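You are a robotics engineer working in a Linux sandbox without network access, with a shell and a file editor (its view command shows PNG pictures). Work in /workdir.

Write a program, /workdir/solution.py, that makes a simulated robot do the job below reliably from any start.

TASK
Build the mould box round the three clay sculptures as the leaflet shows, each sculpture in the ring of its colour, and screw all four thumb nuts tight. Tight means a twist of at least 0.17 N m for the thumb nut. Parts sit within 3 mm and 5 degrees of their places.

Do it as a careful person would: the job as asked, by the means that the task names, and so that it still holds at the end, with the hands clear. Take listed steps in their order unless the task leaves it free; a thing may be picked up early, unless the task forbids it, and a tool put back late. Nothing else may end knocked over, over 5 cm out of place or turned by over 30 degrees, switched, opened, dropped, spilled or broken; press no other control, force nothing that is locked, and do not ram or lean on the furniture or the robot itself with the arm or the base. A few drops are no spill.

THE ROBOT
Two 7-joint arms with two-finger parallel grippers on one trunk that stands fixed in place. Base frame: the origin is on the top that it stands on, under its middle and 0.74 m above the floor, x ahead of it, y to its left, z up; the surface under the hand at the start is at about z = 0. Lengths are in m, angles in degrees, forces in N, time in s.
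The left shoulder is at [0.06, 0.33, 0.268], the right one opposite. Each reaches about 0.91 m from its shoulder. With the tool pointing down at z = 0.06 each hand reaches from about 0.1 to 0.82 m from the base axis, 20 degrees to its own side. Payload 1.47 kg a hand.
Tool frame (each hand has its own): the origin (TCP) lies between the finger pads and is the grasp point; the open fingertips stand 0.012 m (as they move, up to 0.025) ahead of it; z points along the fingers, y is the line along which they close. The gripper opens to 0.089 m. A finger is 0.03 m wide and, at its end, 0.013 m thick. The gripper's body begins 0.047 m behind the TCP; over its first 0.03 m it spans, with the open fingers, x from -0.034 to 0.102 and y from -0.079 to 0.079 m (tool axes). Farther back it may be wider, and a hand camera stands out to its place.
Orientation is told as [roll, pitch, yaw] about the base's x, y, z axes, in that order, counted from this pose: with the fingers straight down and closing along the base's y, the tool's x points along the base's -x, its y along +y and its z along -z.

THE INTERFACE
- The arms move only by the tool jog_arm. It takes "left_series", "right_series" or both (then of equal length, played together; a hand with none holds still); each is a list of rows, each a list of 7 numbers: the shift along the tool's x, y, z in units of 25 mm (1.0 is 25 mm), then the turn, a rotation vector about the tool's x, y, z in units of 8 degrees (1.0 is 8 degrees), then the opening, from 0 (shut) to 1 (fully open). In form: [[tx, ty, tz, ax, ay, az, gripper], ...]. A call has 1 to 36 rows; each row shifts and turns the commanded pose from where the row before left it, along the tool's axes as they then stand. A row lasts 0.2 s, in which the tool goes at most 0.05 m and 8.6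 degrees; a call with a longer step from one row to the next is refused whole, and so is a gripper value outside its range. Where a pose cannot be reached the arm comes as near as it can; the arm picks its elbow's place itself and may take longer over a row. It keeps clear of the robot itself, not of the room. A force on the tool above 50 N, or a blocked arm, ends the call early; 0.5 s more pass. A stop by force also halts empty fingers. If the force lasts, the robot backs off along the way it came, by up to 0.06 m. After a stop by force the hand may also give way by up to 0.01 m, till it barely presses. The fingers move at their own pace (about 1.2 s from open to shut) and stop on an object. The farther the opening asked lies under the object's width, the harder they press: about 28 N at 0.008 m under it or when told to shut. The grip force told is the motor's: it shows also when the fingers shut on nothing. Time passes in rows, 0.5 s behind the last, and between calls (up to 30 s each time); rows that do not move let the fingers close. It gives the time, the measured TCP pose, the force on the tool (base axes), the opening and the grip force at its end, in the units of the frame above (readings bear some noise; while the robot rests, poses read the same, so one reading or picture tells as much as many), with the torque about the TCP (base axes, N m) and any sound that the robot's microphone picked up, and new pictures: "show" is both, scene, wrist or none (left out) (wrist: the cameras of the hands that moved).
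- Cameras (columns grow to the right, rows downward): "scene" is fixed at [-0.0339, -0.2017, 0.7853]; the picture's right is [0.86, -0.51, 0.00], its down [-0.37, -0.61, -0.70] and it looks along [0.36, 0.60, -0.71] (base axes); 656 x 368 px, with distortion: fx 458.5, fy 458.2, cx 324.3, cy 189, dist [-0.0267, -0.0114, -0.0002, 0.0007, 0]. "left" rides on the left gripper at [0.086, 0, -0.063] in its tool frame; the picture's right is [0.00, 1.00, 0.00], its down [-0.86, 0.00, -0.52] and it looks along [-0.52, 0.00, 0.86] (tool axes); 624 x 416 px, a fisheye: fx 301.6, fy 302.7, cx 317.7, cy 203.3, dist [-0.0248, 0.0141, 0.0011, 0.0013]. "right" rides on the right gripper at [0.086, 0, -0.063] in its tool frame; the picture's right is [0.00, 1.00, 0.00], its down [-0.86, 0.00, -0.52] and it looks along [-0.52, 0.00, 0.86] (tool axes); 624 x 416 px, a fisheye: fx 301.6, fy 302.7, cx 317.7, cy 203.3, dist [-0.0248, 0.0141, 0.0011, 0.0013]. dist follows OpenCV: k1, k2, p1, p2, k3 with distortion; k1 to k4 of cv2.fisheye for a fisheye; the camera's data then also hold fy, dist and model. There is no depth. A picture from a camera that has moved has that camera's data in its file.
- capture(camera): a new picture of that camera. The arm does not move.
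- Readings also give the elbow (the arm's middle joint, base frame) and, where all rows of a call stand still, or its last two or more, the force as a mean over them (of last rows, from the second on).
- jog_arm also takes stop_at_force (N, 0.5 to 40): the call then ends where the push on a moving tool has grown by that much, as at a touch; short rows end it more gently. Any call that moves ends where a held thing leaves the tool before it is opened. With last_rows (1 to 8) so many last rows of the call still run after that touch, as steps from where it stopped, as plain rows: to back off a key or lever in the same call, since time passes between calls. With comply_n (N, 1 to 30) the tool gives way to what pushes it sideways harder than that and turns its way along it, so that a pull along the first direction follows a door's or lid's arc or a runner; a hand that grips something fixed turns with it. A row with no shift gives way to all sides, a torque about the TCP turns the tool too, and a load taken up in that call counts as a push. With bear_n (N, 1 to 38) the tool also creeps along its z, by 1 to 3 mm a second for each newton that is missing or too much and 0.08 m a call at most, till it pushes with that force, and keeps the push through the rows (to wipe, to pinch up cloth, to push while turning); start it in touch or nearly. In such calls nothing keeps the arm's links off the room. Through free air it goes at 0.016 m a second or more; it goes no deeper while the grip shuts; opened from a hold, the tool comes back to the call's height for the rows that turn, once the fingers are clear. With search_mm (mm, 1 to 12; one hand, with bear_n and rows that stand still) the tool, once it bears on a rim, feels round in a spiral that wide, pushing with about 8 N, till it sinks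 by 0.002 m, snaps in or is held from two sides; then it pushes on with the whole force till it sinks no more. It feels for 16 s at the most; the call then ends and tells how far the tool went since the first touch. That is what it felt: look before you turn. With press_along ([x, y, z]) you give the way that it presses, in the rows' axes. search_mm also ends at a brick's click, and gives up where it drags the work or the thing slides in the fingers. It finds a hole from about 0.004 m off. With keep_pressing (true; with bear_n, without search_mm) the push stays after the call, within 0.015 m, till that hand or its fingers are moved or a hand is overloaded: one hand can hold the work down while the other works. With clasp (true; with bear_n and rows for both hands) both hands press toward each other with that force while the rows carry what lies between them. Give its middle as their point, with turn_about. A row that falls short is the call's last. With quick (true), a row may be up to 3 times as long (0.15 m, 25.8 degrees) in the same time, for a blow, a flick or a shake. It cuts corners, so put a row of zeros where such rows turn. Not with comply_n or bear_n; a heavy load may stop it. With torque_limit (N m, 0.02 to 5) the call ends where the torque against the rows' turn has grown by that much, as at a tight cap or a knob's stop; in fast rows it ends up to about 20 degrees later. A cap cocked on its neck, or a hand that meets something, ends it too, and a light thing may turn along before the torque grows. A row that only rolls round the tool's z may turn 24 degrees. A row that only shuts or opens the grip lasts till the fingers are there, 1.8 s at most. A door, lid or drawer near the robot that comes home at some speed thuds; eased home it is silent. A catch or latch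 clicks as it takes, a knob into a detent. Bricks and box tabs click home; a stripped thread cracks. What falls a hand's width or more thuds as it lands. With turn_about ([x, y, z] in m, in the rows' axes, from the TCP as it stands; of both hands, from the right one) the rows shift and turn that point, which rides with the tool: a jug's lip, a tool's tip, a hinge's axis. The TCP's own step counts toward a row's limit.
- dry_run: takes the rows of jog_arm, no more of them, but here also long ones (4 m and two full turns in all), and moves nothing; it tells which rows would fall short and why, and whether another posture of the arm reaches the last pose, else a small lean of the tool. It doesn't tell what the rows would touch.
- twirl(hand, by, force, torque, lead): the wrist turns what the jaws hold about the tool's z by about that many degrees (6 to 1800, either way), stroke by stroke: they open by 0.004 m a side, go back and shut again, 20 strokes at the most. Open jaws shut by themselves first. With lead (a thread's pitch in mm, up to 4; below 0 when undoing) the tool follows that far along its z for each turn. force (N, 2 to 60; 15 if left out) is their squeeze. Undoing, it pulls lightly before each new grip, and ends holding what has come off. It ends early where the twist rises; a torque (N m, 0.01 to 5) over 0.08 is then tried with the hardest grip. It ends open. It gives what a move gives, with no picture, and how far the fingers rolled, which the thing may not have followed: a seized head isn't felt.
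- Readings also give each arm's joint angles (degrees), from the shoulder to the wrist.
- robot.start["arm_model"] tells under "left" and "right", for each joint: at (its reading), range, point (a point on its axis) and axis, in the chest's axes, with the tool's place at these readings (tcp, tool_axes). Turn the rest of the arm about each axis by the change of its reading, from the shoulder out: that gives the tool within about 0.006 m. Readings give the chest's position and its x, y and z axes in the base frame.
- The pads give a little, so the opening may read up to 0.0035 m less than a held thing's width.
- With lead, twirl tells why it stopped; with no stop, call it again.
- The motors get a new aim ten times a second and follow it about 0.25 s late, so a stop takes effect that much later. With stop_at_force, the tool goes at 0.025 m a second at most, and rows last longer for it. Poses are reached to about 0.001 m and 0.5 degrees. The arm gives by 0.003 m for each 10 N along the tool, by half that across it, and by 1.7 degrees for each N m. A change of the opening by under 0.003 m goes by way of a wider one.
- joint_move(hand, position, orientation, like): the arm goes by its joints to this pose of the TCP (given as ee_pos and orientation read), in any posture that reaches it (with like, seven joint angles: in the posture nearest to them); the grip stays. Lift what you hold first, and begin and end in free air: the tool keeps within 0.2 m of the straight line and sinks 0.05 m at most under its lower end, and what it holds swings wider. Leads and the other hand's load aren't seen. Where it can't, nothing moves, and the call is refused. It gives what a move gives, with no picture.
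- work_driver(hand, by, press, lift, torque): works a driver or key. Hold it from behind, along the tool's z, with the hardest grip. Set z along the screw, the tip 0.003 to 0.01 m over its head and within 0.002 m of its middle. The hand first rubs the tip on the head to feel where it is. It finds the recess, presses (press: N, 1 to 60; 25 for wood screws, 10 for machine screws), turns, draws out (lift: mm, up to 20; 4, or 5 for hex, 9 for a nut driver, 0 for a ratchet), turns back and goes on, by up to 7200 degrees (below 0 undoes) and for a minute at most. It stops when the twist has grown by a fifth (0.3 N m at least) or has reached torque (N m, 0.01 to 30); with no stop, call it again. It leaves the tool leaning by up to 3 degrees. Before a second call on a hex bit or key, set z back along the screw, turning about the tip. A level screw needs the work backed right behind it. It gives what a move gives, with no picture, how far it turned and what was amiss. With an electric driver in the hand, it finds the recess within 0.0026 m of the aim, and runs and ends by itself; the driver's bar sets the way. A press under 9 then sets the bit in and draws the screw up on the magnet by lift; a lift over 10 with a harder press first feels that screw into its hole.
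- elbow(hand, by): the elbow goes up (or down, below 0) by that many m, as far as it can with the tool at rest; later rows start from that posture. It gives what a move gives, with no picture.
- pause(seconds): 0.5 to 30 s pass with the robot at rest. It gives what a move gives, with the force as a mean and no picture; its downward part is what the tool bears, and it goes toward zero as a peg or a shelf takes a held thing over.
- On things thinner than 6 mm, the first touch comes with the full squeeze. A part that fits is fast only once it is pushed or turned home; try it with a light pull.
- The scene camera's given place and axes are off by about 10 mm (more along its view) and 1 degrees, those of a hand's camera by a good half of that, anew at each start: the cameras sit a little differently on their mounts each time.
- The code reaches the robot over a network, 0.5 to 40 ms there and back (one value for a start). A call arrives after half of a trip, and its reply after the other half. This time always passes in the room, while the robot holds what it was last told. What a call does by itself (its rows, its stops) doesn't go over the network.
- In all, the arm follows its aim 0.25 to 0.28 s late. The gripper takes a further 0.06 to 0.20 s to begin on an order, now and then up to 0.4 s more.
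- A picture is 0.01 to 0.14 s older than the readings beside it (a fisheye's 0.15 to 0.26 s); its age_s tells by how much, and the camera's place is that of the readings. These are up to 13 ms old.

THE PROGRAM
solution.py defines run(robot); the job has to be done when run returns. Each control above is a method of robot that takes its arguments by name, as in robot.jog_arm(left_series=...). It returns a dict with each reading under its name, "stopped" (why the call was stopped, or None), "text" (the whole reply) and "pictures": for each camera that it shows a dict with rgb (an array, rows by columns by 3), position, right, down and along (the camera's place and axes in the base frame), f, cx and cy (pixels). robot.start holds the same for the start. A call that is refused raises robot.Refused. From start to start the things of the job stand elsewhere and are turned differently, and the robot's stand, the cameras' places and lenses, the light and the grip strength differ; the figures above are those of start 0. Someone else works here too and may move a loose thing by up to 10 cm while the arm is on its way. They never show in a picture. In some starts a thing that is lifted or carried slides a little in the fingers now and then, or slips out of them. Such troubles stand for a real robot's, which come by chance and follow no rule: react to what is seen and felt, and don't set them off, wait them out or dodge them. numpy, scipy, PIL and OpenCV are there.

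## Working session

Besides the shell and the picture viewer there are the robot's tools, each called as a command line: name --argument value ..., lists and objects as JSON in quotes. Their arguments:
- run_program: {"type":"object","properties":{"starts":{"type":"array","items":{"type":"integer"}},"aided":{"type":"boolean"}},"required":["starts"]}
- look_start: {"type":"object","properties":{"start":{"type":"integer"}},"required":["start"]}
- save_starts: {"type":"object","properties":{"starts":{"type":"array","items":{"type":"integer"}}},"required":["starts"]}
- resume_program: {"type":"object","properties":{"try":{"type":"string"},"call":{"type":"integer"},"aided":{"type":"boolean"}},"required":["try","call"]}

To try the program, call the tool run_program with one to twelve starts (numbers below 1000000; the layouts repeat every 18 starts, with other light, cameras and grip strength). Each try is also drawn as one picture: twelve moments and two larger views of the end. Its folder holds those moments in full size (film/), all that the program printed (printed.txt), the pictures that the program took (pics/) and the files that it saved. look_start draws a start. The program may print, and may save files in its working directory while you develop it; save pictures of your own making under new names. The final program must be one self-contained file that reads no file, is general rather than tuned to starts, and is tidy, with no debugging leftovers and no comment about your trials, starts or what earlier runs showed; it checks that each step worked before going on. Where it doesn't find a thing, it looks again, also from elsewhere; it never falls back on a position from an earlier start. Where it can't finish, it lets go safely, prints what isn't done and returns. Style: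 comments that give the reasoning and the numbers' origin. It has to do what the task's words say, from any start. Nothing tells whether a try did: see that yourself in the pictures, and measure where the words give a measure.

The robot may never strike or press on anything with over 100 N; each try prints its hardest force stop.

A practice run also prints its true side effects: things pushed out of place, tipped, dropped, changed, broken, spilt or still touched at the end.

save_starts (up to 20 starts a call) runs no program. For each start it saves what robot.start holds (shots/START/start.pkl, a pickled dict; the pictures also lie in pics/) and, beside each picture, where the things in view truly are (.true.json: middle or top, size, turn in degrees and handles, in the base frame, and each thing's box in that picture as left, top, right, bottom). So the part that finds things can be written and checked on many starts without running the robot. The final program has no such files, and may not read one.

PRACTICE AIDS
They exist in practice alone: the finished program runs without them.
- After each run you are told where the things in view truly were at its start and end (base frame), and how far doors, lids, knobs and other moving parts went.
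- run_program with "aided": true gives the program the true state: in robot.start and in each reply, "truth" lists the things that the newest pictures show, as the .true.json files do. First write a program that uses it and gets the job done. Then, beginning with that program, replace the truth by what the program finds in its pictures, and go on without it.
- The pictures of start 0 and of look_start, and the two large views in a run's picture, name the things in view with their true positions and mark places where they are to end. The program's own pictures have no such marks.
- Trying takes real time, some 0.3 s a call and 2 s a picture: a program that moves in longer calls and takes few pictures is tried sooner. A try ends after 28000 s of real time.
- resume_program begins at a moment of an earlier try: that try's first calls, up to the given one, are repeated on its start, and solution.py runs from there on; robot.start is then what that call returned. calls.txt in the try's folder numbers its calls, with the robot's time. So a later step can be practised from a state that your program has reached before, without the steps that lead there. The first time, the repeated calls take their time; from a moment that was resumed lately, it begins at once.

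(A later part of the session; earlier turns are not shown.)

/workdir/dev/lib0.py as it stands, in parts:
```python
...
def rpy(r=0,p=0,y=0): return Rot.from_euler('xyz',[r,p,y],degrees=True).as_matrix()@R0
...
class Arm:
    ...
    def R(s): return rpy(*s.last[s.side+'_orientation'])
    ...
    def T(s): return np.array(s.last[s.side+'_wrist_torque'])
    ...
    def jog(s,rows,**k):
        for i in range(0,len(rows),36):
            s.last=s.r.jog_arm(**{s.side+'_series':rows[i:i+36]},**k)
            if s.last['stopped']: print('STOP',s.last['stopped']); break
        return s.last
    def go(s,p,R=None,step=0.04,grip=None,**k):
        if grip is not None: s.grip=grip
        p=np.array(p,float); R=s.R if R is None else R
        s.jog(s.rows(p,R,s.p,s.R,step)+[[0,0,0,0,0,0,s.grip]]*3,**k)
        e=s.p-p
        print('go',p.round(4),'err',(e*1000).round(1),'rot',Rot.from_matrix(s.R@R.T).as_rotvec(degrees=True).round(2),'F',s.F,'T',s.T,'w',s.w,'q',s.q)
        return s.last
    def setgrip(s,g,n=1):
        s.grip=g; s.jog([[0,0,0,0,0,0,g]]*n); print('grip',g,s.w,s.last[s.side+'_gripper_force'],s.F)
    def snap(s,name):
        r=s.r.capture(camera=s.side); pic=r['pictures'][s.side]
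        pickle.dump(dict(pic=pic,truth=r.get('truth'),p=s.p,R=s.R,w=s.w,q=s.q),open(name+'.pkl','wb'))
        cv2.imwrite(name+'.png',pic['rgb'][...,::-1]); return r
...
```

View /workdir/v/a.png

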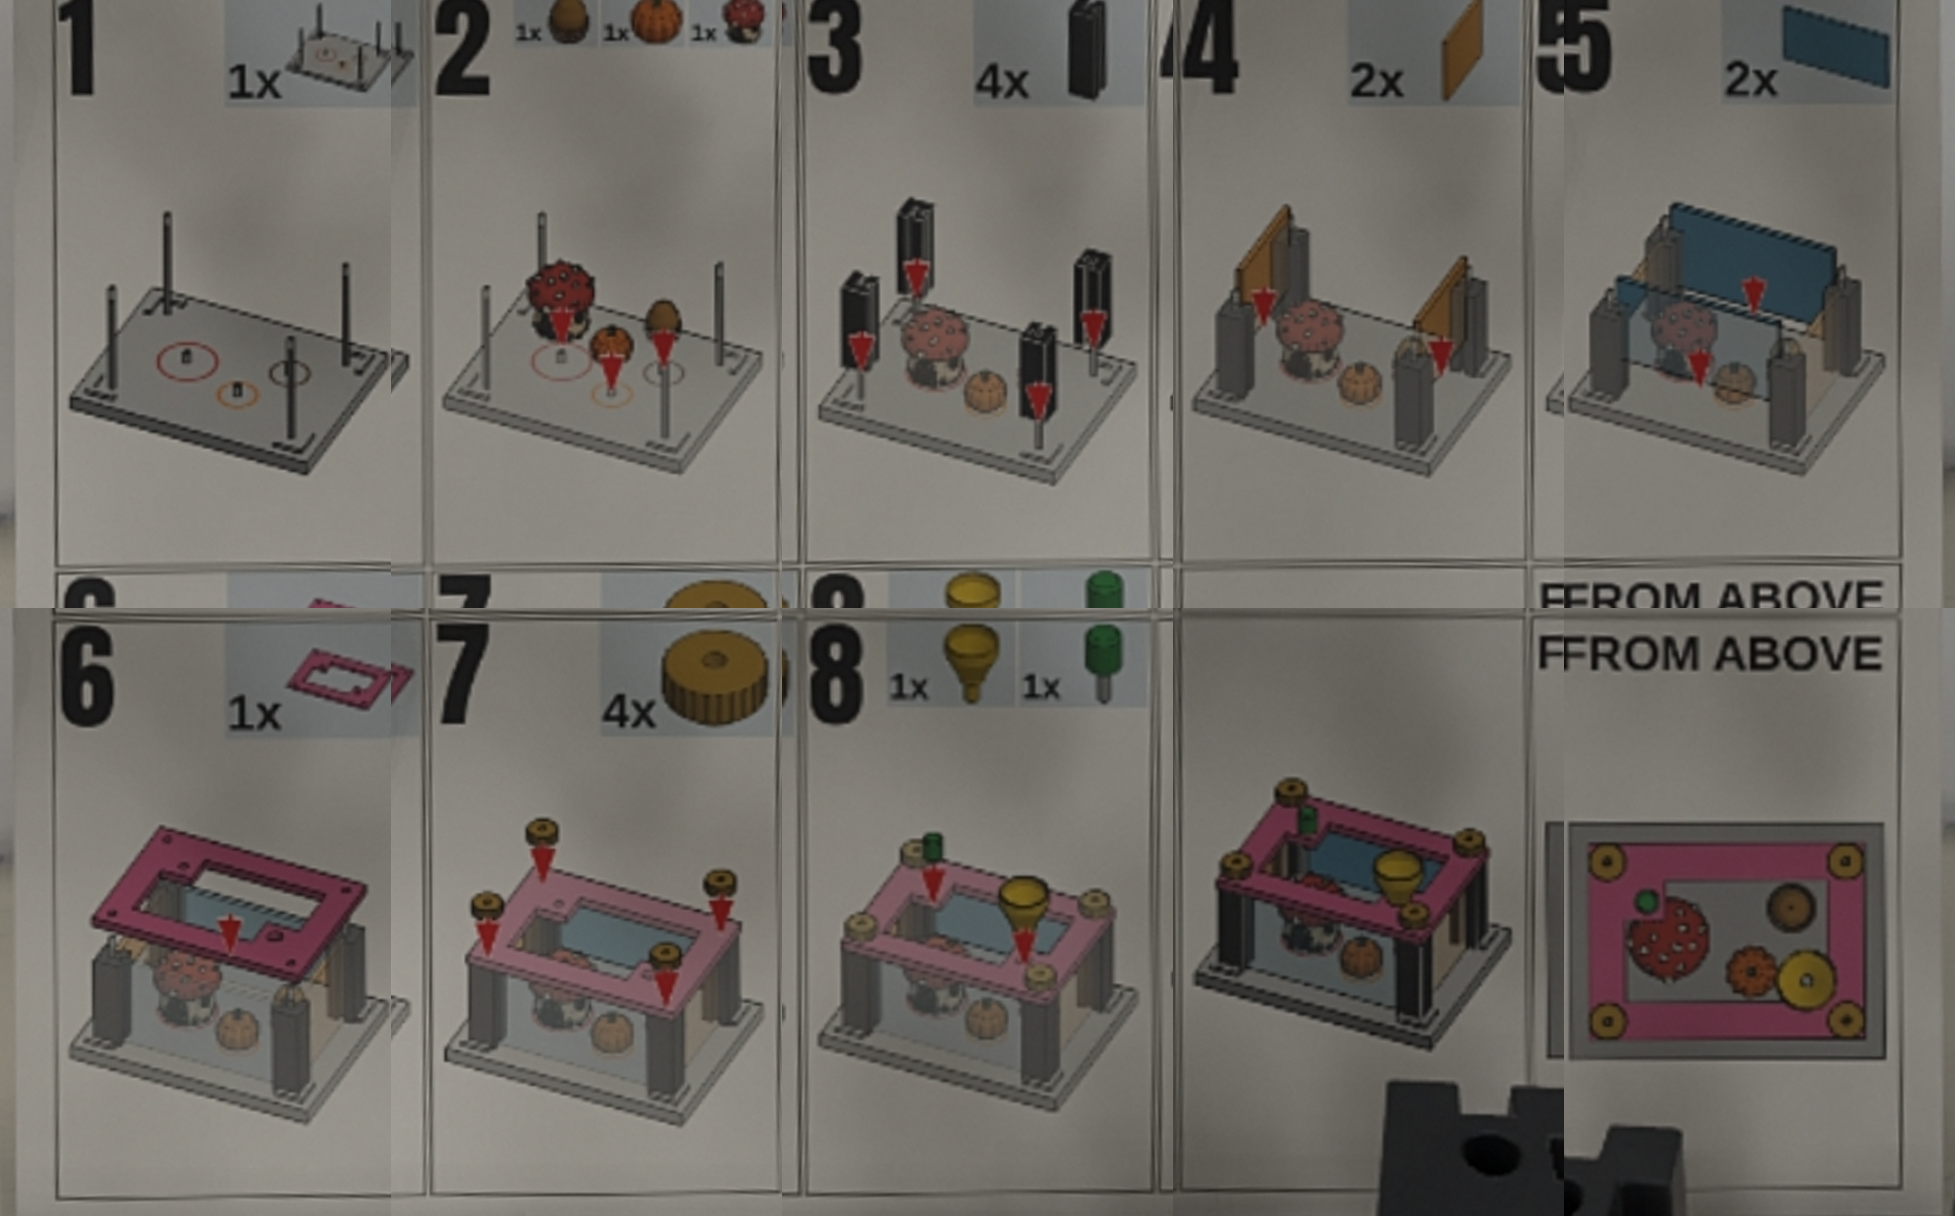

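View /workdir/v/b.png

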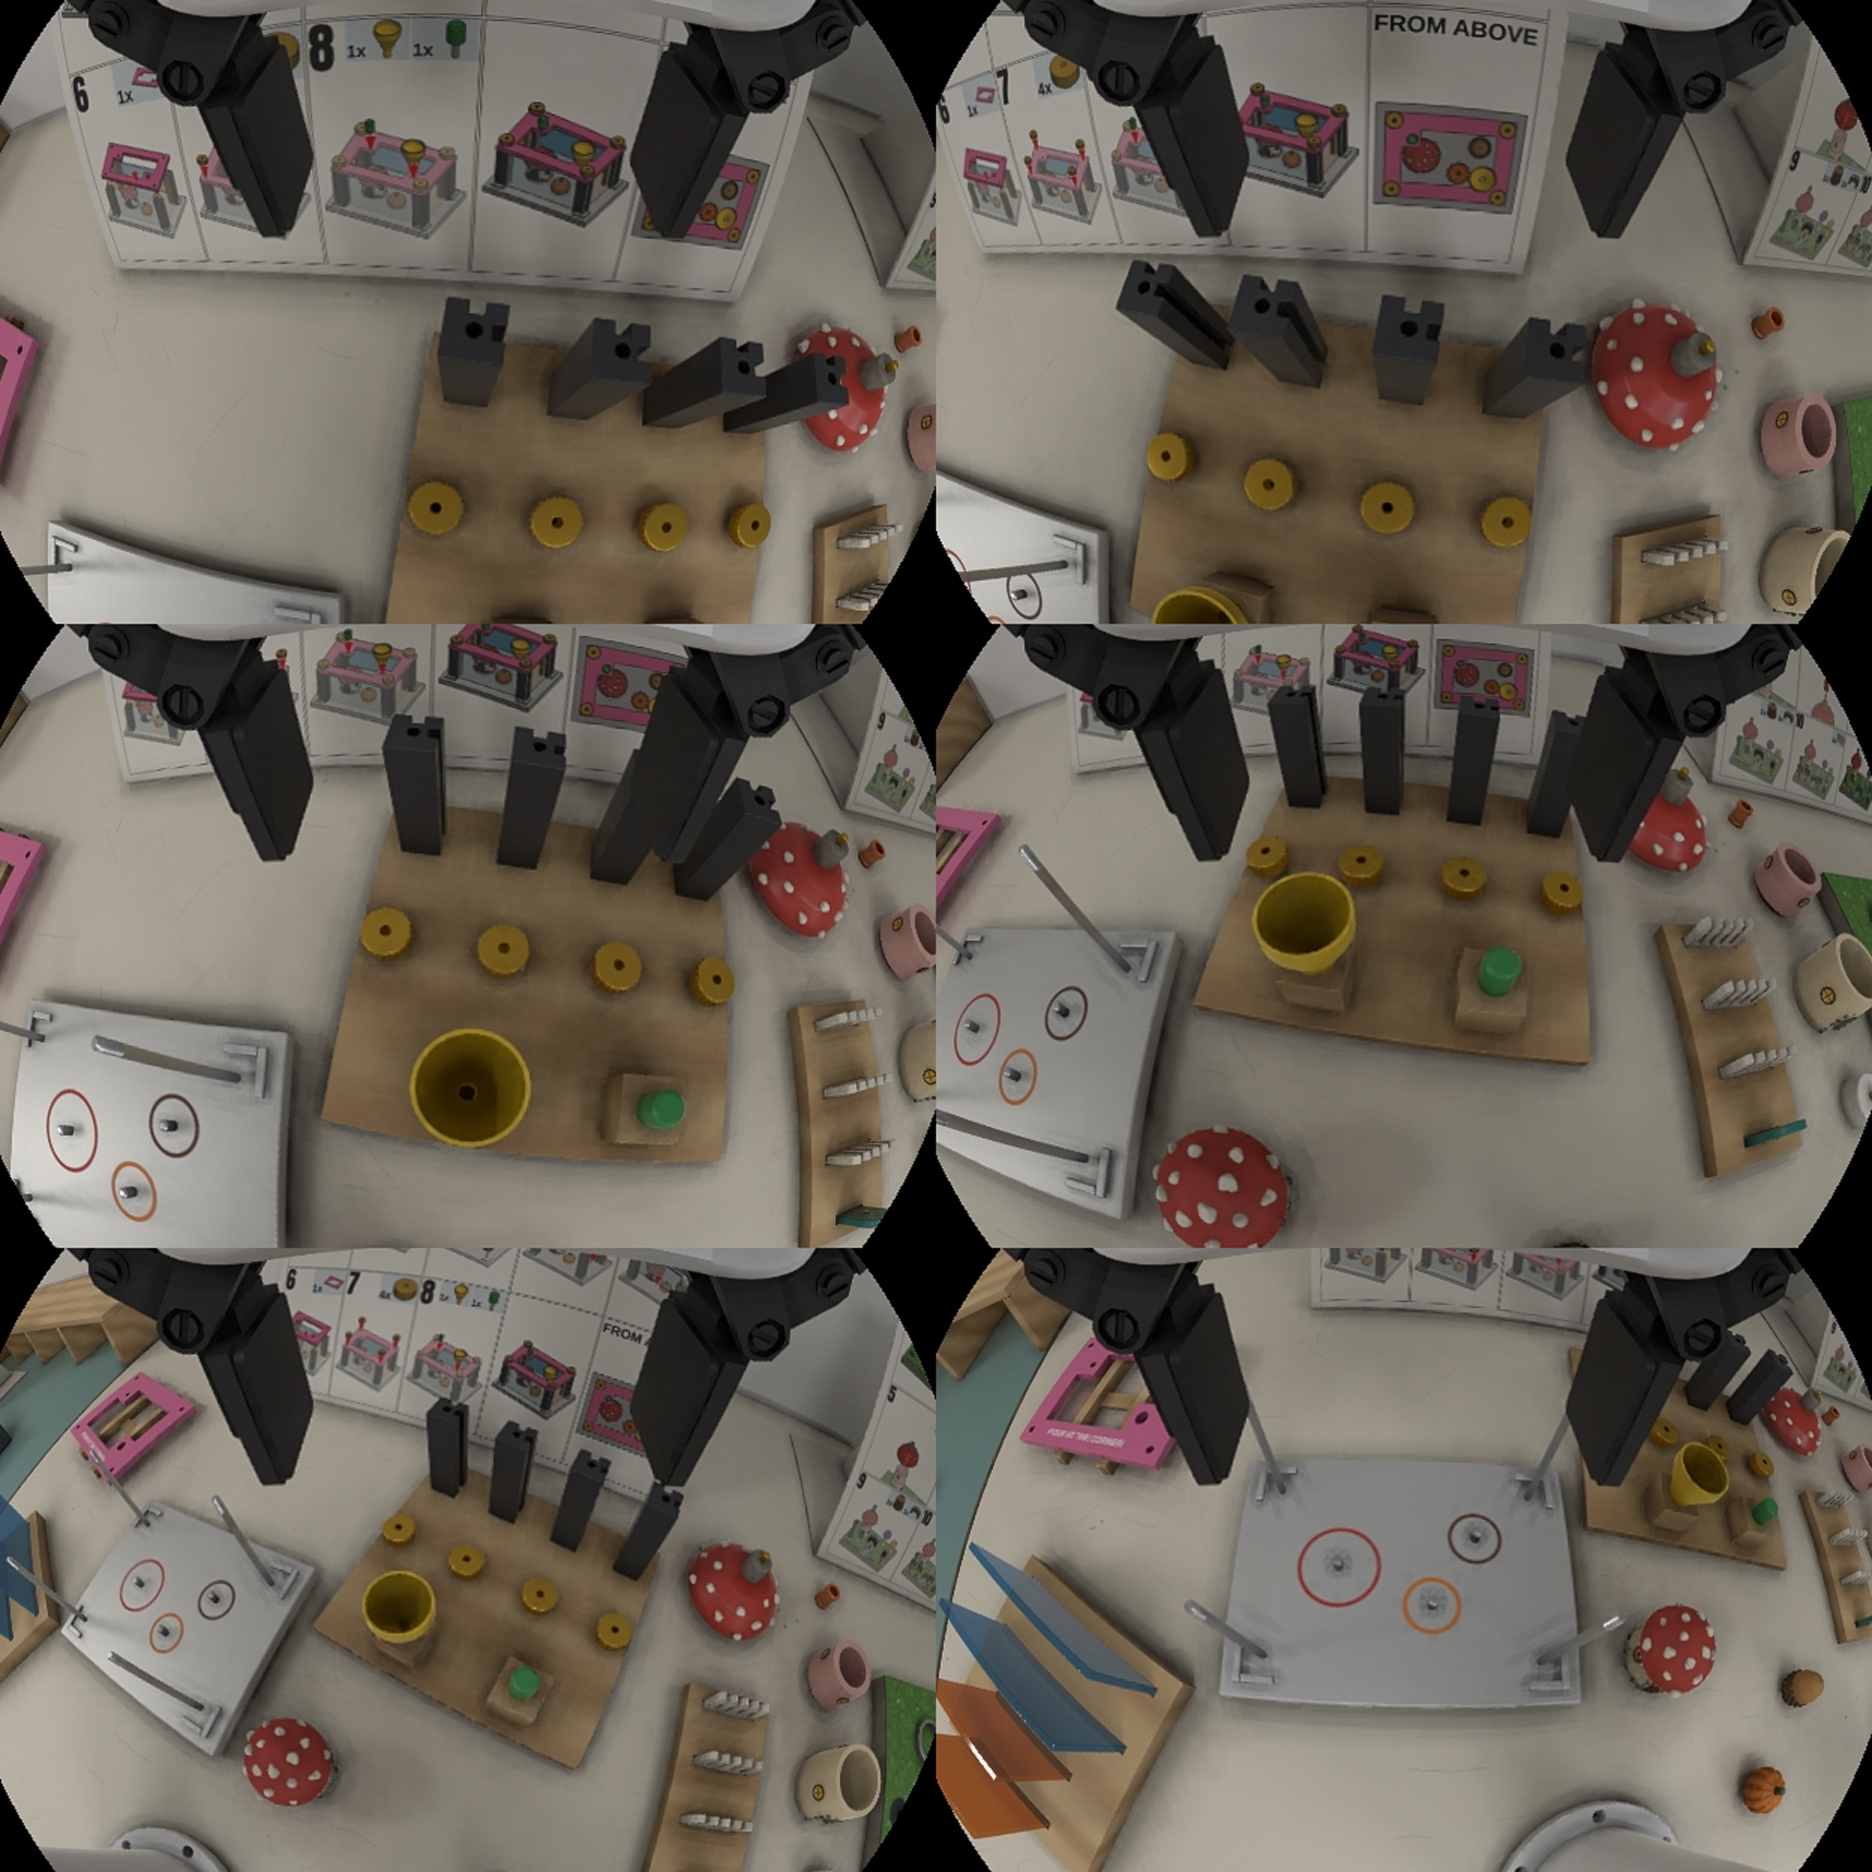

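View /workdir/v/c.png

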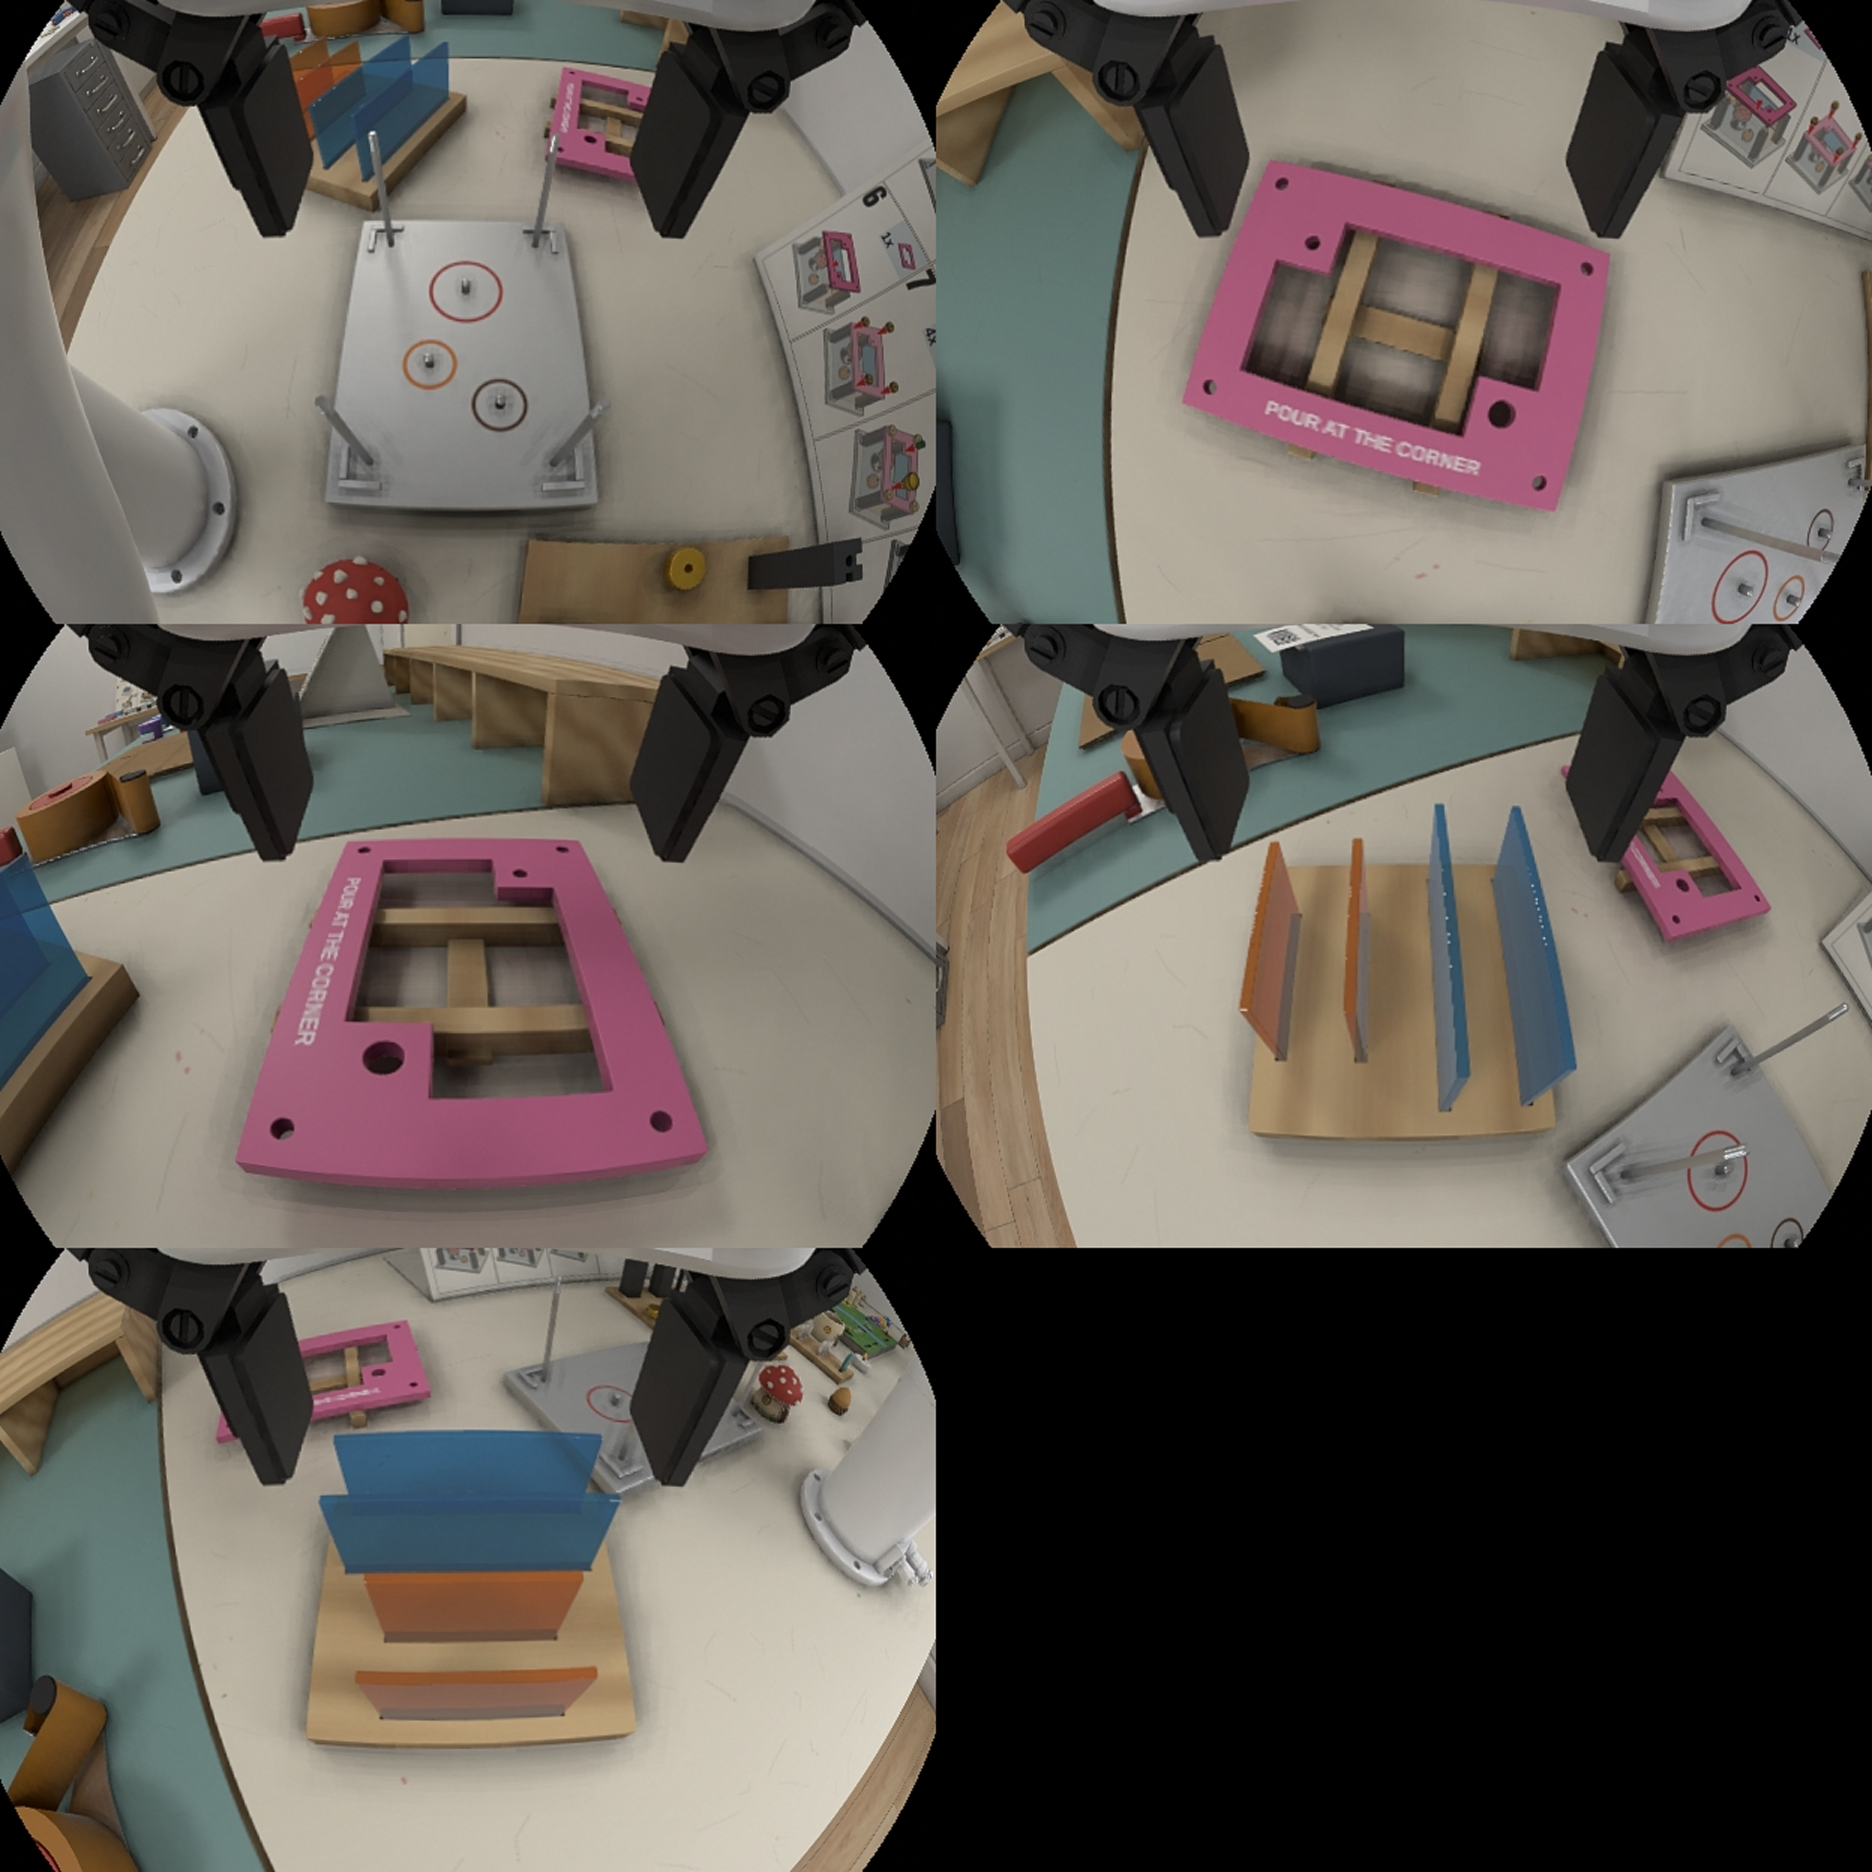

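```bash
cd /workdir; cat > dev/e1.py <<'E'
def run(robot):
    np.set_printoptions(suppress=True,linewidth=200)
    a=Arm(robot,'left'); b=Arm(robot,'right')
    def show(t): print(t,(a.p*1000).round(1),a.last['left_orientation'],a.F,a.last['clock'])
    a.go([0.35,0.45,0.25],rpy(0,0,-90))
    print(a.last['text']); print(a.last.keys())
    for i in range(3):
        a.jog([[0,0,0,0,0,0,1]]); show('zero')
    for ax in range(3):
      for d in [0.3,0.3,1,1,-1,-1,-0.3,-0.3,5,-5,20,-20]:
        r=[0,0,0,0,0,0,1]; r[ax]=d/25; p=a.p
        a.jog([r]); print(ax,d,(a.R.T@(a.p-p)*1000).round(1),(a.p*1000).round(1),a.last['left_orientation'])
    for i in range(3):
        a.last=robot.pause(seconds=1); show('pause')
    for i in range(3):
        a.jog([[1,0,0,0,0,0,1]]*4+[[0,0,0,0,0,0,1]]*3); show('fw')
        a.jog([[-1,0,0,0,0,0,1]]*4+[[0,0,0,0,0,0,1]]*3); show('bw')
    print(robot.dry_run(left_series=[[0,0,0,0,0,-10,1],[20,0,0,0,0,0,1],[20,0,0,0,0,0,1]]))
    for g in [1,0.75,0.5,0.3,0.15,0]:
        a.setgrip(g); a.snap(f'g{int(g*100)}')
        r=robot.capture(camera='scene')
E
cat dev/lib0.py dev/e1.py > solution.py
```

```text
(no output)
```

run_program --starts '[3]'

```text
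start 3: the program ran to its end; ended at 56 s after 68 calls; force stops 0; side effects: none; picture: runs/004_start3/film.png
truly, at the start (base frame, m): mould box base middle [0.292, 0.422, 0.057], turned -87.0 degrees; clay cottage middle [0.151, 0.262, 0.028], turned -56.0 degrees; clay pumpkin middle [0.167, 0.185, 0.017], turned -62.0 degrees; clay acorn middle [0.215, 0.117, 0.019], turned -77.0 degrees; corner post middle [0.413, 0.268, 0.048], turned -90.0 degrees; corner post middle [0.413, 0.216, 0.048], turned -90.0 degrees; corner post middle [0.413, 0.164, 0.048], turned -90.0 degrees; corner post middle [0.413, 0.112, 0.048], turned -90.0 degrees; short wall middle [0.175, 0.644, 0.045], turned -69.0 degrees; short wall middle [0.215, 0.659, 0.045], turned -69.0 degrees; long wall middle [0.254, 0.674, 0.045], turned -69.0 degrees; long wall middle [0.293, 0.689, 0.045], turned -69.0 degrees; clamp frame middle [0.456, 0.671, 0.018], turned -84.0 degrees; pouring funnel middle [0.283, 0.225, 0.039], turned -90.0 degrees; depth pin middle [0.283, 0.145, 0.031], turned -90.0 degrees; thumb nut middle [0.35, 0.274, 0.015], turned -90.0 degrees
truly, at the end (base frame, m): mould box base middle [0.292, 0.422, 0.057], turned -87.0 degrees; clay cottage middle [0.151, 0.262, 0.028], turned -56.0 degrees; clay pumpkin middle [0.167, 0.185, 0.017], turned -62.0 degrees; clay acorn middle [0.215, 0.117, 0.019], turned -77.0 degrees; corner post middle [0.413, 0.268, 0.048], turned -90.0 degrees; corner post middle [0.413, 0.216, 0.048], turned -90.0 degrees; corner post middle [0.413, 0.164, 0.048], turned -90.0 degrees; corner post middle [0.413, 0.112, 0.048], turned -90.0 degrees; short wall middle [0.175, 0.644, 0.045], turned -69.0 degrees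; short wall middle [0.215, 0.659, 0.045], turned -69.0 degrees; long wall middle [0.254, 0.674, 0.045], turned -69.0 degrees; long wall middle [0.293, 0.689, 0.045], turned -69.0 degrees; clamp frame middle [0.456, 0.671, 0.018], turned -84.0 degrees; pouring funnel middle [0.283, 0.225, 0.039], turned -90.0 degrees; depth pin middle [0.283, 0.145, 0.031], turned -90.0 degrees; thumb nut middle [0.35, 0.274, 0.015], turned -90.0 degrees
-1 [-0.5 -0.5 -0.3] [352.1 449.2 250.4] [0.0, 0.0, -89.9]
1 -1 [ 0.1 -1.6  0.2] [350.5 449.3 250.2] [0.0, 0.0, -89.9]
1 -0.3 [ 0.   0.  -0.1] [350.5 449.3 250.3] [0.0, 0.0, -89.9]
1 -0.3 [ 0.8 -0.5  0.2] [350.  450.1 250.1] [0.0, 0.0, -89.9]
1 5 [-0.4  4.4  0.1] [354.4 449.7 250. ] [0.0, 0.0, -89.8]
1 -5 [-0.1 -3.5 -0.1] [350.9 449.6 250.1] [0.0, 0.0, -89.9]
1 20 [ 0.6 19.6  0.7] [370.5 450.3 249.4] [0.0, 0.0, -89.8]
1 -20 [ -0.5 -20.3   0.5] [350.2 449.8 248.9] [0.1, 0.0, -89.9]
2 0.3 [ 0.1 -0.1 -0.9] [350.1 449.9 249.8] [0.0, 0.0, -89.9]
2 0.3 [ 0.   0.  -0.1] [350.1 449.9 249.9] [0.0, 0.0, -89.9]
2 1 [-0.2  0.1  1.1] [350.2 449.7 248.8] [0.0, 0.0, -89.9]
2 1 [-0.1 -0.1  1.1] [350.1 449.6 247.7] [0.0, 0.0, -89.9]
2 -1 [ 0.1 -0.1 -1.1] [350.  449.7 248.8] [0.0, 0.0, -89.9]
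2 -1 [-0.   0.2 -0.9] [350.2 449.7 249.7] [0.0, 0.0, -89.9]
2 -0.3 [0. 0. 0.] [350.2 449.7 249.7] [0.0, 0.0, -89.9]
2 -0.3 [ 0.  -0.1 -1.2] [350.1 449.7 250.9] [0.0, 0.0, -89.9]
2 5 [0.3 0.2 5.6] [350.3 450.  245.3] [0.0, 0.0, -89.9]
2 -5 [ 0.3  0.2 -5.7] [350.5 450.3 251. ] [0.0, 0.0, -89.9]
2 20 [ 0.4 -0.2 19.7] [350.3 450.7 231.3] [-0.1, 0.0, -89.9]
2 -20 [ -1.1   0.3 -18.9] [350.6 449.6 250.2] [0.0, 0.1, -89.9]
pause [350.7 449.7 250.1] [0.0, 0.0, -89.9] [ 0.1 -0.1  0.4] 33.9
pause [350.7 449.7 250.1] [0.0, 0.0, -89.9] [ 0.4  0.  -0.8] 35.4
pause [350.7 449.7 250.1] [0.0, 0.0, -89.9] [-0.3 -0.1 -0.3] 36.9
fw [348.8 549.1 249.9] [0.0, 0.0, -89.9] [ 0.5 -0.8  0.1] 38.9
bw [350.4 449.1 250. ] [0.0, 0.0, -89.8] [-0.2 -0.5  0.8] 40.8
fw [351.1 549.  249.9] [0.0, 0.0, -89.9] [ 0.3 -0.2  0.1] 42.7
bw [349.  451.1 251. ] [0.0, 0.0, -89.9] [ 0.3  0.1 -0.2] 44.7
fw [349.3 550.3 250.7] [0.0, 0.0, -89.9] [ 1.1  0.4 -0.3] 46.6
bw [349.6 449.5 250.2] [0.0, 0.0, -89.8] [ 0.4 -0.1  0.4] 48.5
{'stopped': None, 'text': 'left hand would fall short: row 3 (row 3: the arm is stretched; short by 0.075 m and 0.0 degrees; no clear posture reaches the last pose from here; it does with the tool turned by [5.0, 30.0, 0.0] degrees about the base axes)', 'left hand would fall short': 'row 3 (row 3: the arm is stretched; short by 0.075 m and 0.0 degrees; no clear posture reaches the last pose from here; it does with the tool turned by [5.0, 30.0, 0.0] degrees about the base axes)', 'pictures': {}}
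grip 1 0.0889 0.1 [-0.5  0.4  0.2]
grip 0.75 0.0668 0.0 [-0.1 -0.3  0. ]
grip 0.5 0.0446 0.3 [-1.  -0.2 -0.1]
grip 0.3 0.0265 0.1 [0.5 0.  0.8]
grip 0.15 0.0125 0.0 [-0.5  0.1 -0.3]
grip 0 0.0002 22.6 [ 0.2 -0.4 -0.2]
```

```bash
cd /workdir; cat runs/004*/printed.txt
```

```text
go [0.35 0.45 0.25] err [-0.2 -1.3  0.3] rot [0.  0.  0.1] F [-0.9 -0.2  0.5] T [0.02 0.01 0.01] w 0.0889 q [-24.5, -32.0, 1.9, 142.5, 1.1, 69.5, 66.9]
clock: 3.7
left_ee_pos: [0.3498, 0.4487, 0.2503]
left_orientation: [0.0, 0.0, -89.9]
left_ft_force: [-0.9, -0.2, 0.5]
left_mean force: [-0.13, -0.12, 0.21]
left_wrist_torque: [0.02, 0.01, 0.01]
left_gripper_width: 0.0889
left_gripper_force: 0.0
left_joint angles: [-24.5, -32.0, 1.9, 142.5, 1.1, 69.5, 66.9]
left_elbow: [-0.0413, 0.2819, 0.5462]
right_ee_pos: [0.3888, 0.0451, 0.3506]
right_orientation: [0.0, 0.0, 0.0]
right_ft_force: [-0.3, 0.1, 1.6]
right_mean force: [-0.09, -0.06, -0.22]
right_wrist_torque: [0.05, 0.0, 0.02]
right_gripper_width: 0.0885
right_gripper_force: 0.0
right_joint angles: [44.4, 4.3, 4.6, 91.7, -0.3, 84.0, -131.0]
right_elbow: [0.1087, -0.2761, 0.5549]
left joints allow a turn about the tool's z of: [320.0, -180.0]
chest position: [-0.0001, 0.0001, 0.268]
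chest axes: [[1.0, 0.0, 0.0], [0.0, 1.0, 0.0], [0.0, 0.0, 1.0]]
dict_keys(['stopped', 'text', 'clock', 'left_ee_pos', 'left_orientation', 'left_ft_force', 'left_mean force', 'left_wrist_torque', 'left_gripper_width', 'left_gripper_force', 'left_joint angles', 'left_elbow', 'right_ee_pos', 'right_orientation', 'right_ft_force', 'right_mean force', 'right_wrist_torque', 'right_gripper_width', 'right_gripper_force', 'right_joint angles', 'right_elbow', "left joints allow a turn about the tool's z of", 'chest position', 'chest axes', 'pictures'])
zero [349.8 448.7 250.2] [0.0, 0.0, -89.9] [ 0.2  1.  -0.2] 4.4
zero [349.8 448.7 250.3] [0.0, 0.0, -89.9] [-0.1  0.2  0.3] 5.1
zero [349.8 448.7 250.3] [0.0, 0.0, -89.9] [ 0.6 -0.3  0.4] 5.9
0 0.3 [1.3 0.4 0.2] [350.2 450.  250.1] [0.0, 0.0, -89.9]
0 0.3 [-0.1 -0.   0. ] [350.2 449.9 250.1] [0.0, 0.0, -89.9]
0 1 [1.6 0.1 0.1] [350.3 451.5 250. ] [0.0, 0.0, -89.9]
0 1 [ 1.5  0.  -0.1] [350.3 453.  250.1] [0.0, 0.0, -89.9]
0 -1 [-1.6  0.1  0.2] [350.4 451.4 249.9] [0.0, 0.0, -89.9]
0 -1 [-1.8 -0.3 -0.1] [350.1 449.6 250. ] [0.0, 0.0, -89.9]
0 -0.3 [0.1 0.  0. ] [350.1 449.7 250. ] [0.0, 0.0, -89.9]
0 -0.3 [0. 0. 0.] [350.1 449.7 250. ] [0.0, 0.0, -89.9]
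0 5 [5. 0. 0.] [350.1 454.7 250. ] [0.0, 0.0, -89.9]
0 -5 [-4.8 -0.2 -0. ] [349.9 449.9 250. ] [0.0, 0.1, -89.9]
0 20 [19.6  0.5  0. ] [350.4 469.5 250. ] [0.0, 0.0, -89.9]
0 -20 [-21.2  -0.7  -0.5] [349.8 448.3 250.5] [0.0, 0.1, -89.8]
1 0.3 [0.9 0.6 0.1] [350.4 449.2 250.4] [0.0, 0.0, -89.9]
1 0.3 [0. 0. 0.] [350.4 449.2 250.4] [0.0, 0.0, -89.9]
1 1 [-0.3  1.4  0.3] [351.8 448.9 250.1] [0.0, 0.0, -89.9]
1 1 [0.8 0.8 0. ] [352.6 449.7 250.1] [0.0, 0.0, -89.9]
1 -1 [-0.5 -0.5 -0.3] [352.1 449.2 250.4] [0.0, 0.0, -89.9]
1 -1 [ 0.1 -1.6  0.2] [350.5 449.3 250.2] [0.0, 0.0, -89.9]
1 -0.3 [ 0.   0.  -0.1] [350.5 449.3 250.3] [0.0, 0.0, -89.9]
1 -0.3 [ 0.8 -0.5  0.2] [350.  450.1 250.1] [0.0, 0.0, -89.9]
1 5 [-0.4  4.4  0.1] [354.4 449.7 250. ] [0.0, 0.0, -89.8]
1 -5 [-0.1 -3.5 -0.1] [350.9 449.6 250.1] [0.0, 0.0, -89.9]
1 20 [ 0.6 19.6  0.7] [370.5 450.3 249.4] [0.0, 0.0, -89.8]
1 -20 [ -0.5 -20.3   0.5] [350.2 449.8 248.9] [0.1, 0.0, -89.9]
2 0.3 [ 0.1 -0.1 -0.9] [350.1 449.9 249.8] [0.0, 0.0, -89.9]
2 0.3 [ 0.   0.  -0.1] [350.1 449.9 249.9] [0.0, 0.0, -89.9]
2 1 [-0.2  0.1  1.1] [350.2 449.7 248.8] [0.0, 0.0, -89.9]
2 1 [-0.1 -0.1  1.1] [350.1 449.6 247.7] [0.0, 0.0, -89.9]
2 -1 [ 0.1 -0.1 -1.1] [350.  449.7 248.8] [0.0, 0.0, -89.9]
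2 -1 [-0.   0.2 -0.9] [350.2 449.7 249.7] [0.0, 0.0, -89.9]
2 -0.3 [0. 0. 0.] [350.2 449.7 249.7] [0.0, 0.0, -89.9]
2 -0.3 [ 0.  -0.1 -1.2] [350.1 449.7 250.9] [0.0, 0.0, -89.9]
2 5 [0.3 0.2 5.6] [350.3 450.  245.3] [0.0, 0.0, -89.9]
2 -5 [ 0.3  0.2 -5.7] [350.5 450.3 251. ] [0.0, 0.0, -89.9]
2 20 [ 0.4 -0.2 19.7] [350.3 450.7 231.3] [-0.1, 0.0, -89.9]
2 -20 [ -1.1   0.3 -18.9] [350.6 449.6 250.2] [0.0, 0.1, -89.9]
pause [350.7 449.7 250.1] [0.0, 0.0, -89.9] [ 0.1 -0.1  0.4] 33.9
pause [350.7 449.7 250.1] [0.0, 0.0, -89.9] [ 0.4  0.  -0.8] 35.4
pause [350.7 449.7 250.1] [0.0, 0.0, -89.9] [-0.3 -0.1 -0.3] 36.9
fw [348.8 549.1 249.9] [0.0, 0.0, -89.9] [ 0.5 -0.8  0.1] 38.9
bw [350.4 449.1 250. ] [0.0, 0.0, -89.8] [-0.2 -0.5  0.8] 40.8
fw [351.1 549.  249.9] [0.0, 0.0, -89.9] [ 0.3 -0.2  0.1] 42.7
bw [349.  451.1 251. ] [0.0, 0.0, -89.9] [ 0.3  0.1 -0.2] 44.7
fw [349.3 550.3 250.7] [0.0, 0.0, -89.9] [ 1.1  0.4 -0.3] 46.6
bw [349.6 449.5 250.2] [0.0, 0.0, -89.8] [ 0.4 -0.1  0.4] 48.5
{'stopped': None, 'text': 'left hand would fall short: row 3 (row 3: the arm is stretched; short by 0.075 m and 0.0 degrees; no clear posture reaches the last pose from here; it does with the tool turned by [5.0, 30.0, 0.0] degrees about the base axes)', 'left hand would fall short': 'row 3 (row 3: the arm is stretched; short by 0.075 m and 0.0 degrees; no clear posture reaches the last pose from here; it does with the tool turned by [5.0, 30.0, 0.0] degrees about the base axes)', 'pictures': {}}
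grip 1 0.0889 0.1 [-0.5  0.4  0.2]
grip 0.75 0.0668 0.0 [-0.1 -0.3  0. ]
grip 0.5 0.0446 0.3 [-1.  -0.2 -0.1]
grip 0.3 0.0265 0.1 [0.5 0.  0.8]
grip 0.15 0.0125 0.0 [-0.5  0.1 -0.3]
grip 0 0.0002 22.6 [ 0.2 -0.4 -0.2]
```

View /workdir/runs/004_start3/film.png

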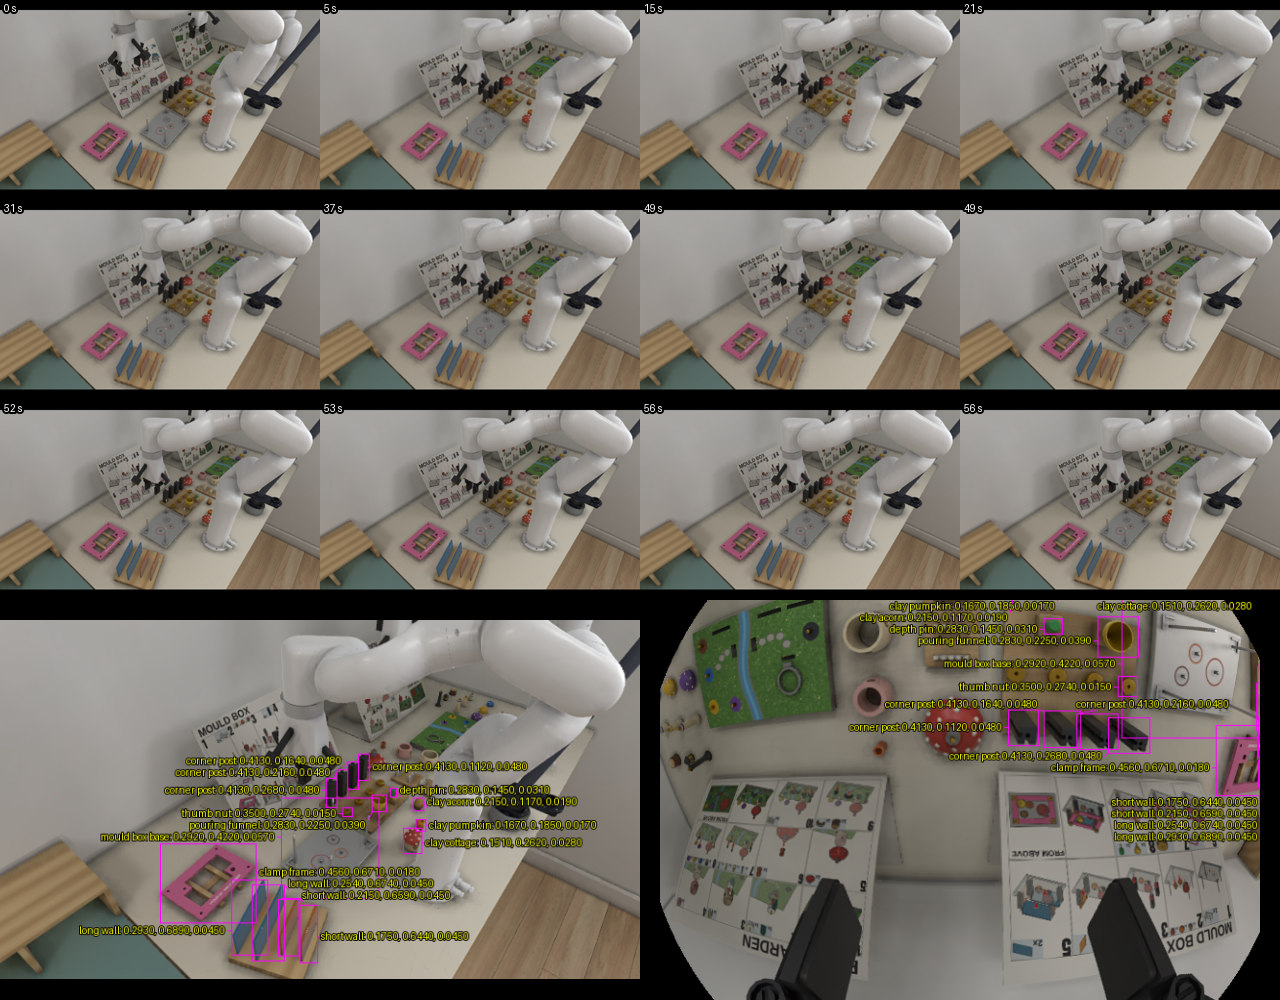

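```bash
cd /workdir; cat > dev/e1.py <<'E'
def run(robot):
    np.set_printoptions(suppress=True,linewidth=200)
    import sys; sys.stdout=open('log.txt','w')
    a=Arm(robot,'left'); b=Arm(robot,'right')
    b.go([0.35,-0.3,0.38],rpy())
    a.go([0.38,0.33,0.28],rpy(0,0,-60))
    def row(p0,Ra,p,R): return [float(x) for x in [*(Ra.T@(np.array(p)-p0)/0.025),*(Rot.from_matrix(Ra.T@R).as_rotvec(degrees=True)/8),0.6]]
    for yaw in [-45,-90,-135,-180,-225,-270,-315]:
        a.go([0.38,0.33,0.28],rpy(0,0,yaw))
        for r in [0.10,0.12,0.14,0.16,0.18,0.21]:
            P=[a.p,[0.06+r,0.33,0.22],[0.06+r,0.33,0.15],[0.06+r,0.33,0.09],[0.06+r,0.33,0.04]]
            res=robot.dry_run(left_series=[row(np.array(P[i]),a.R,P[i+1],a.R) for i in range(4)])
            print(yaw,r,res['text'])
    sys.stdout.flush()
E
cat dev/lib0.py dev/e1.py > solution.py
```

```text
(no output)
```

run_program --starts '[3]'

```text
start 3: the program ran to its end; ended at 22 s after 51 calls; force stops 0; side effects: none; picture: runs/005_start3/film.png
truly, at the start (base frame, m): mould box base middle [0.292, 0.422, 0.057], turned -87.0 degrees; clay cottage middle [0.151, 0.262, 0.028], turned -56.0 degrees; clay pumpkin middle [0.167, 0.185, 0.017], turned -62.0 degrees; clay acorn middle [0.215, 0.117, 0.019], turned -77.0 degrees; corner post middle [0.413, 0.268, 0.048], turned -90.0 degrees; corner post middle [0.413, 0.216, 0.048], turned -90.0 degrees; corner post middle [0.413, 0.164, 0.048], turned -90.0 degrees; corner post middle [0.413, 0.112, 0.048], turned -90.0 degrees; short wall middle [0.175, 0.644, 0.045], turned -69.0 degrees; short wall middle [0.215, 0.659, 0.045], turned -69.0 degrees; long wall middle [0.254, 0.674, 0.045], turned -69.0 degrees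; long wall middle [0.293, 0.689, 0.045], turned -69.0 degrees; clamp frame middle [0.456, 0.671, 0.018], turned -84.0 degrees; pouring funnel middle [0.283, 0.225, 0.039], turned -90.0 degrees; depth pin middle [0.283, 0.145, 0.031], turned -90.0 degrees; thumb nut middle [0.35, 0.274, 0.015], turned -90.0 degrees
truly, at the end (base frame, m): mould box base middle [0.292, 0.422, 0.057], turned -87.0 degrees; clay cottage middle [0.151, 0.262, 0.028], turned -56.0 degrees; clay pumpkin middle [0.167, 0.185, 0.017], turned -62.0 degrees; clay acorn middle [0.215, 0.117, 0.019], turned -77.0 degrees; corner post middle [0.413, 0.268, 0.048], turned -90.0 degrees; corner post middle [0.413, 0.216, 0.048], turned -90.0 degrees; corner post middle [0.413, 0.164, 0.048], turned -90.0 degrees; corner post middle [0.413, 0.112, 0.048], turned -90.0 degrees; short wall middle [0.175, 0.644, 0.045], turned -69.0 degrees; short wall middle [0.215, 0.659, 0.045], turned -69.0 degrees; long wall middle [0.254, 0.674, 0.045], turned -69.0 degrees; long wall middle [0.293, 0.689, 0.045], turned -69.0 degrees; clamp frame middle [0.456, 0.671, 0.018], turned -84.0 degrees; pouring funnel middle [0.283, 0.225, 0.039], turned -90.0 degrees; depth pin middle [0.283, 0.145, 0.031], turned -90.0 degrees; thumb nut middle [0.35, 0.274, 0.015], turned -90.0 degrees
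```

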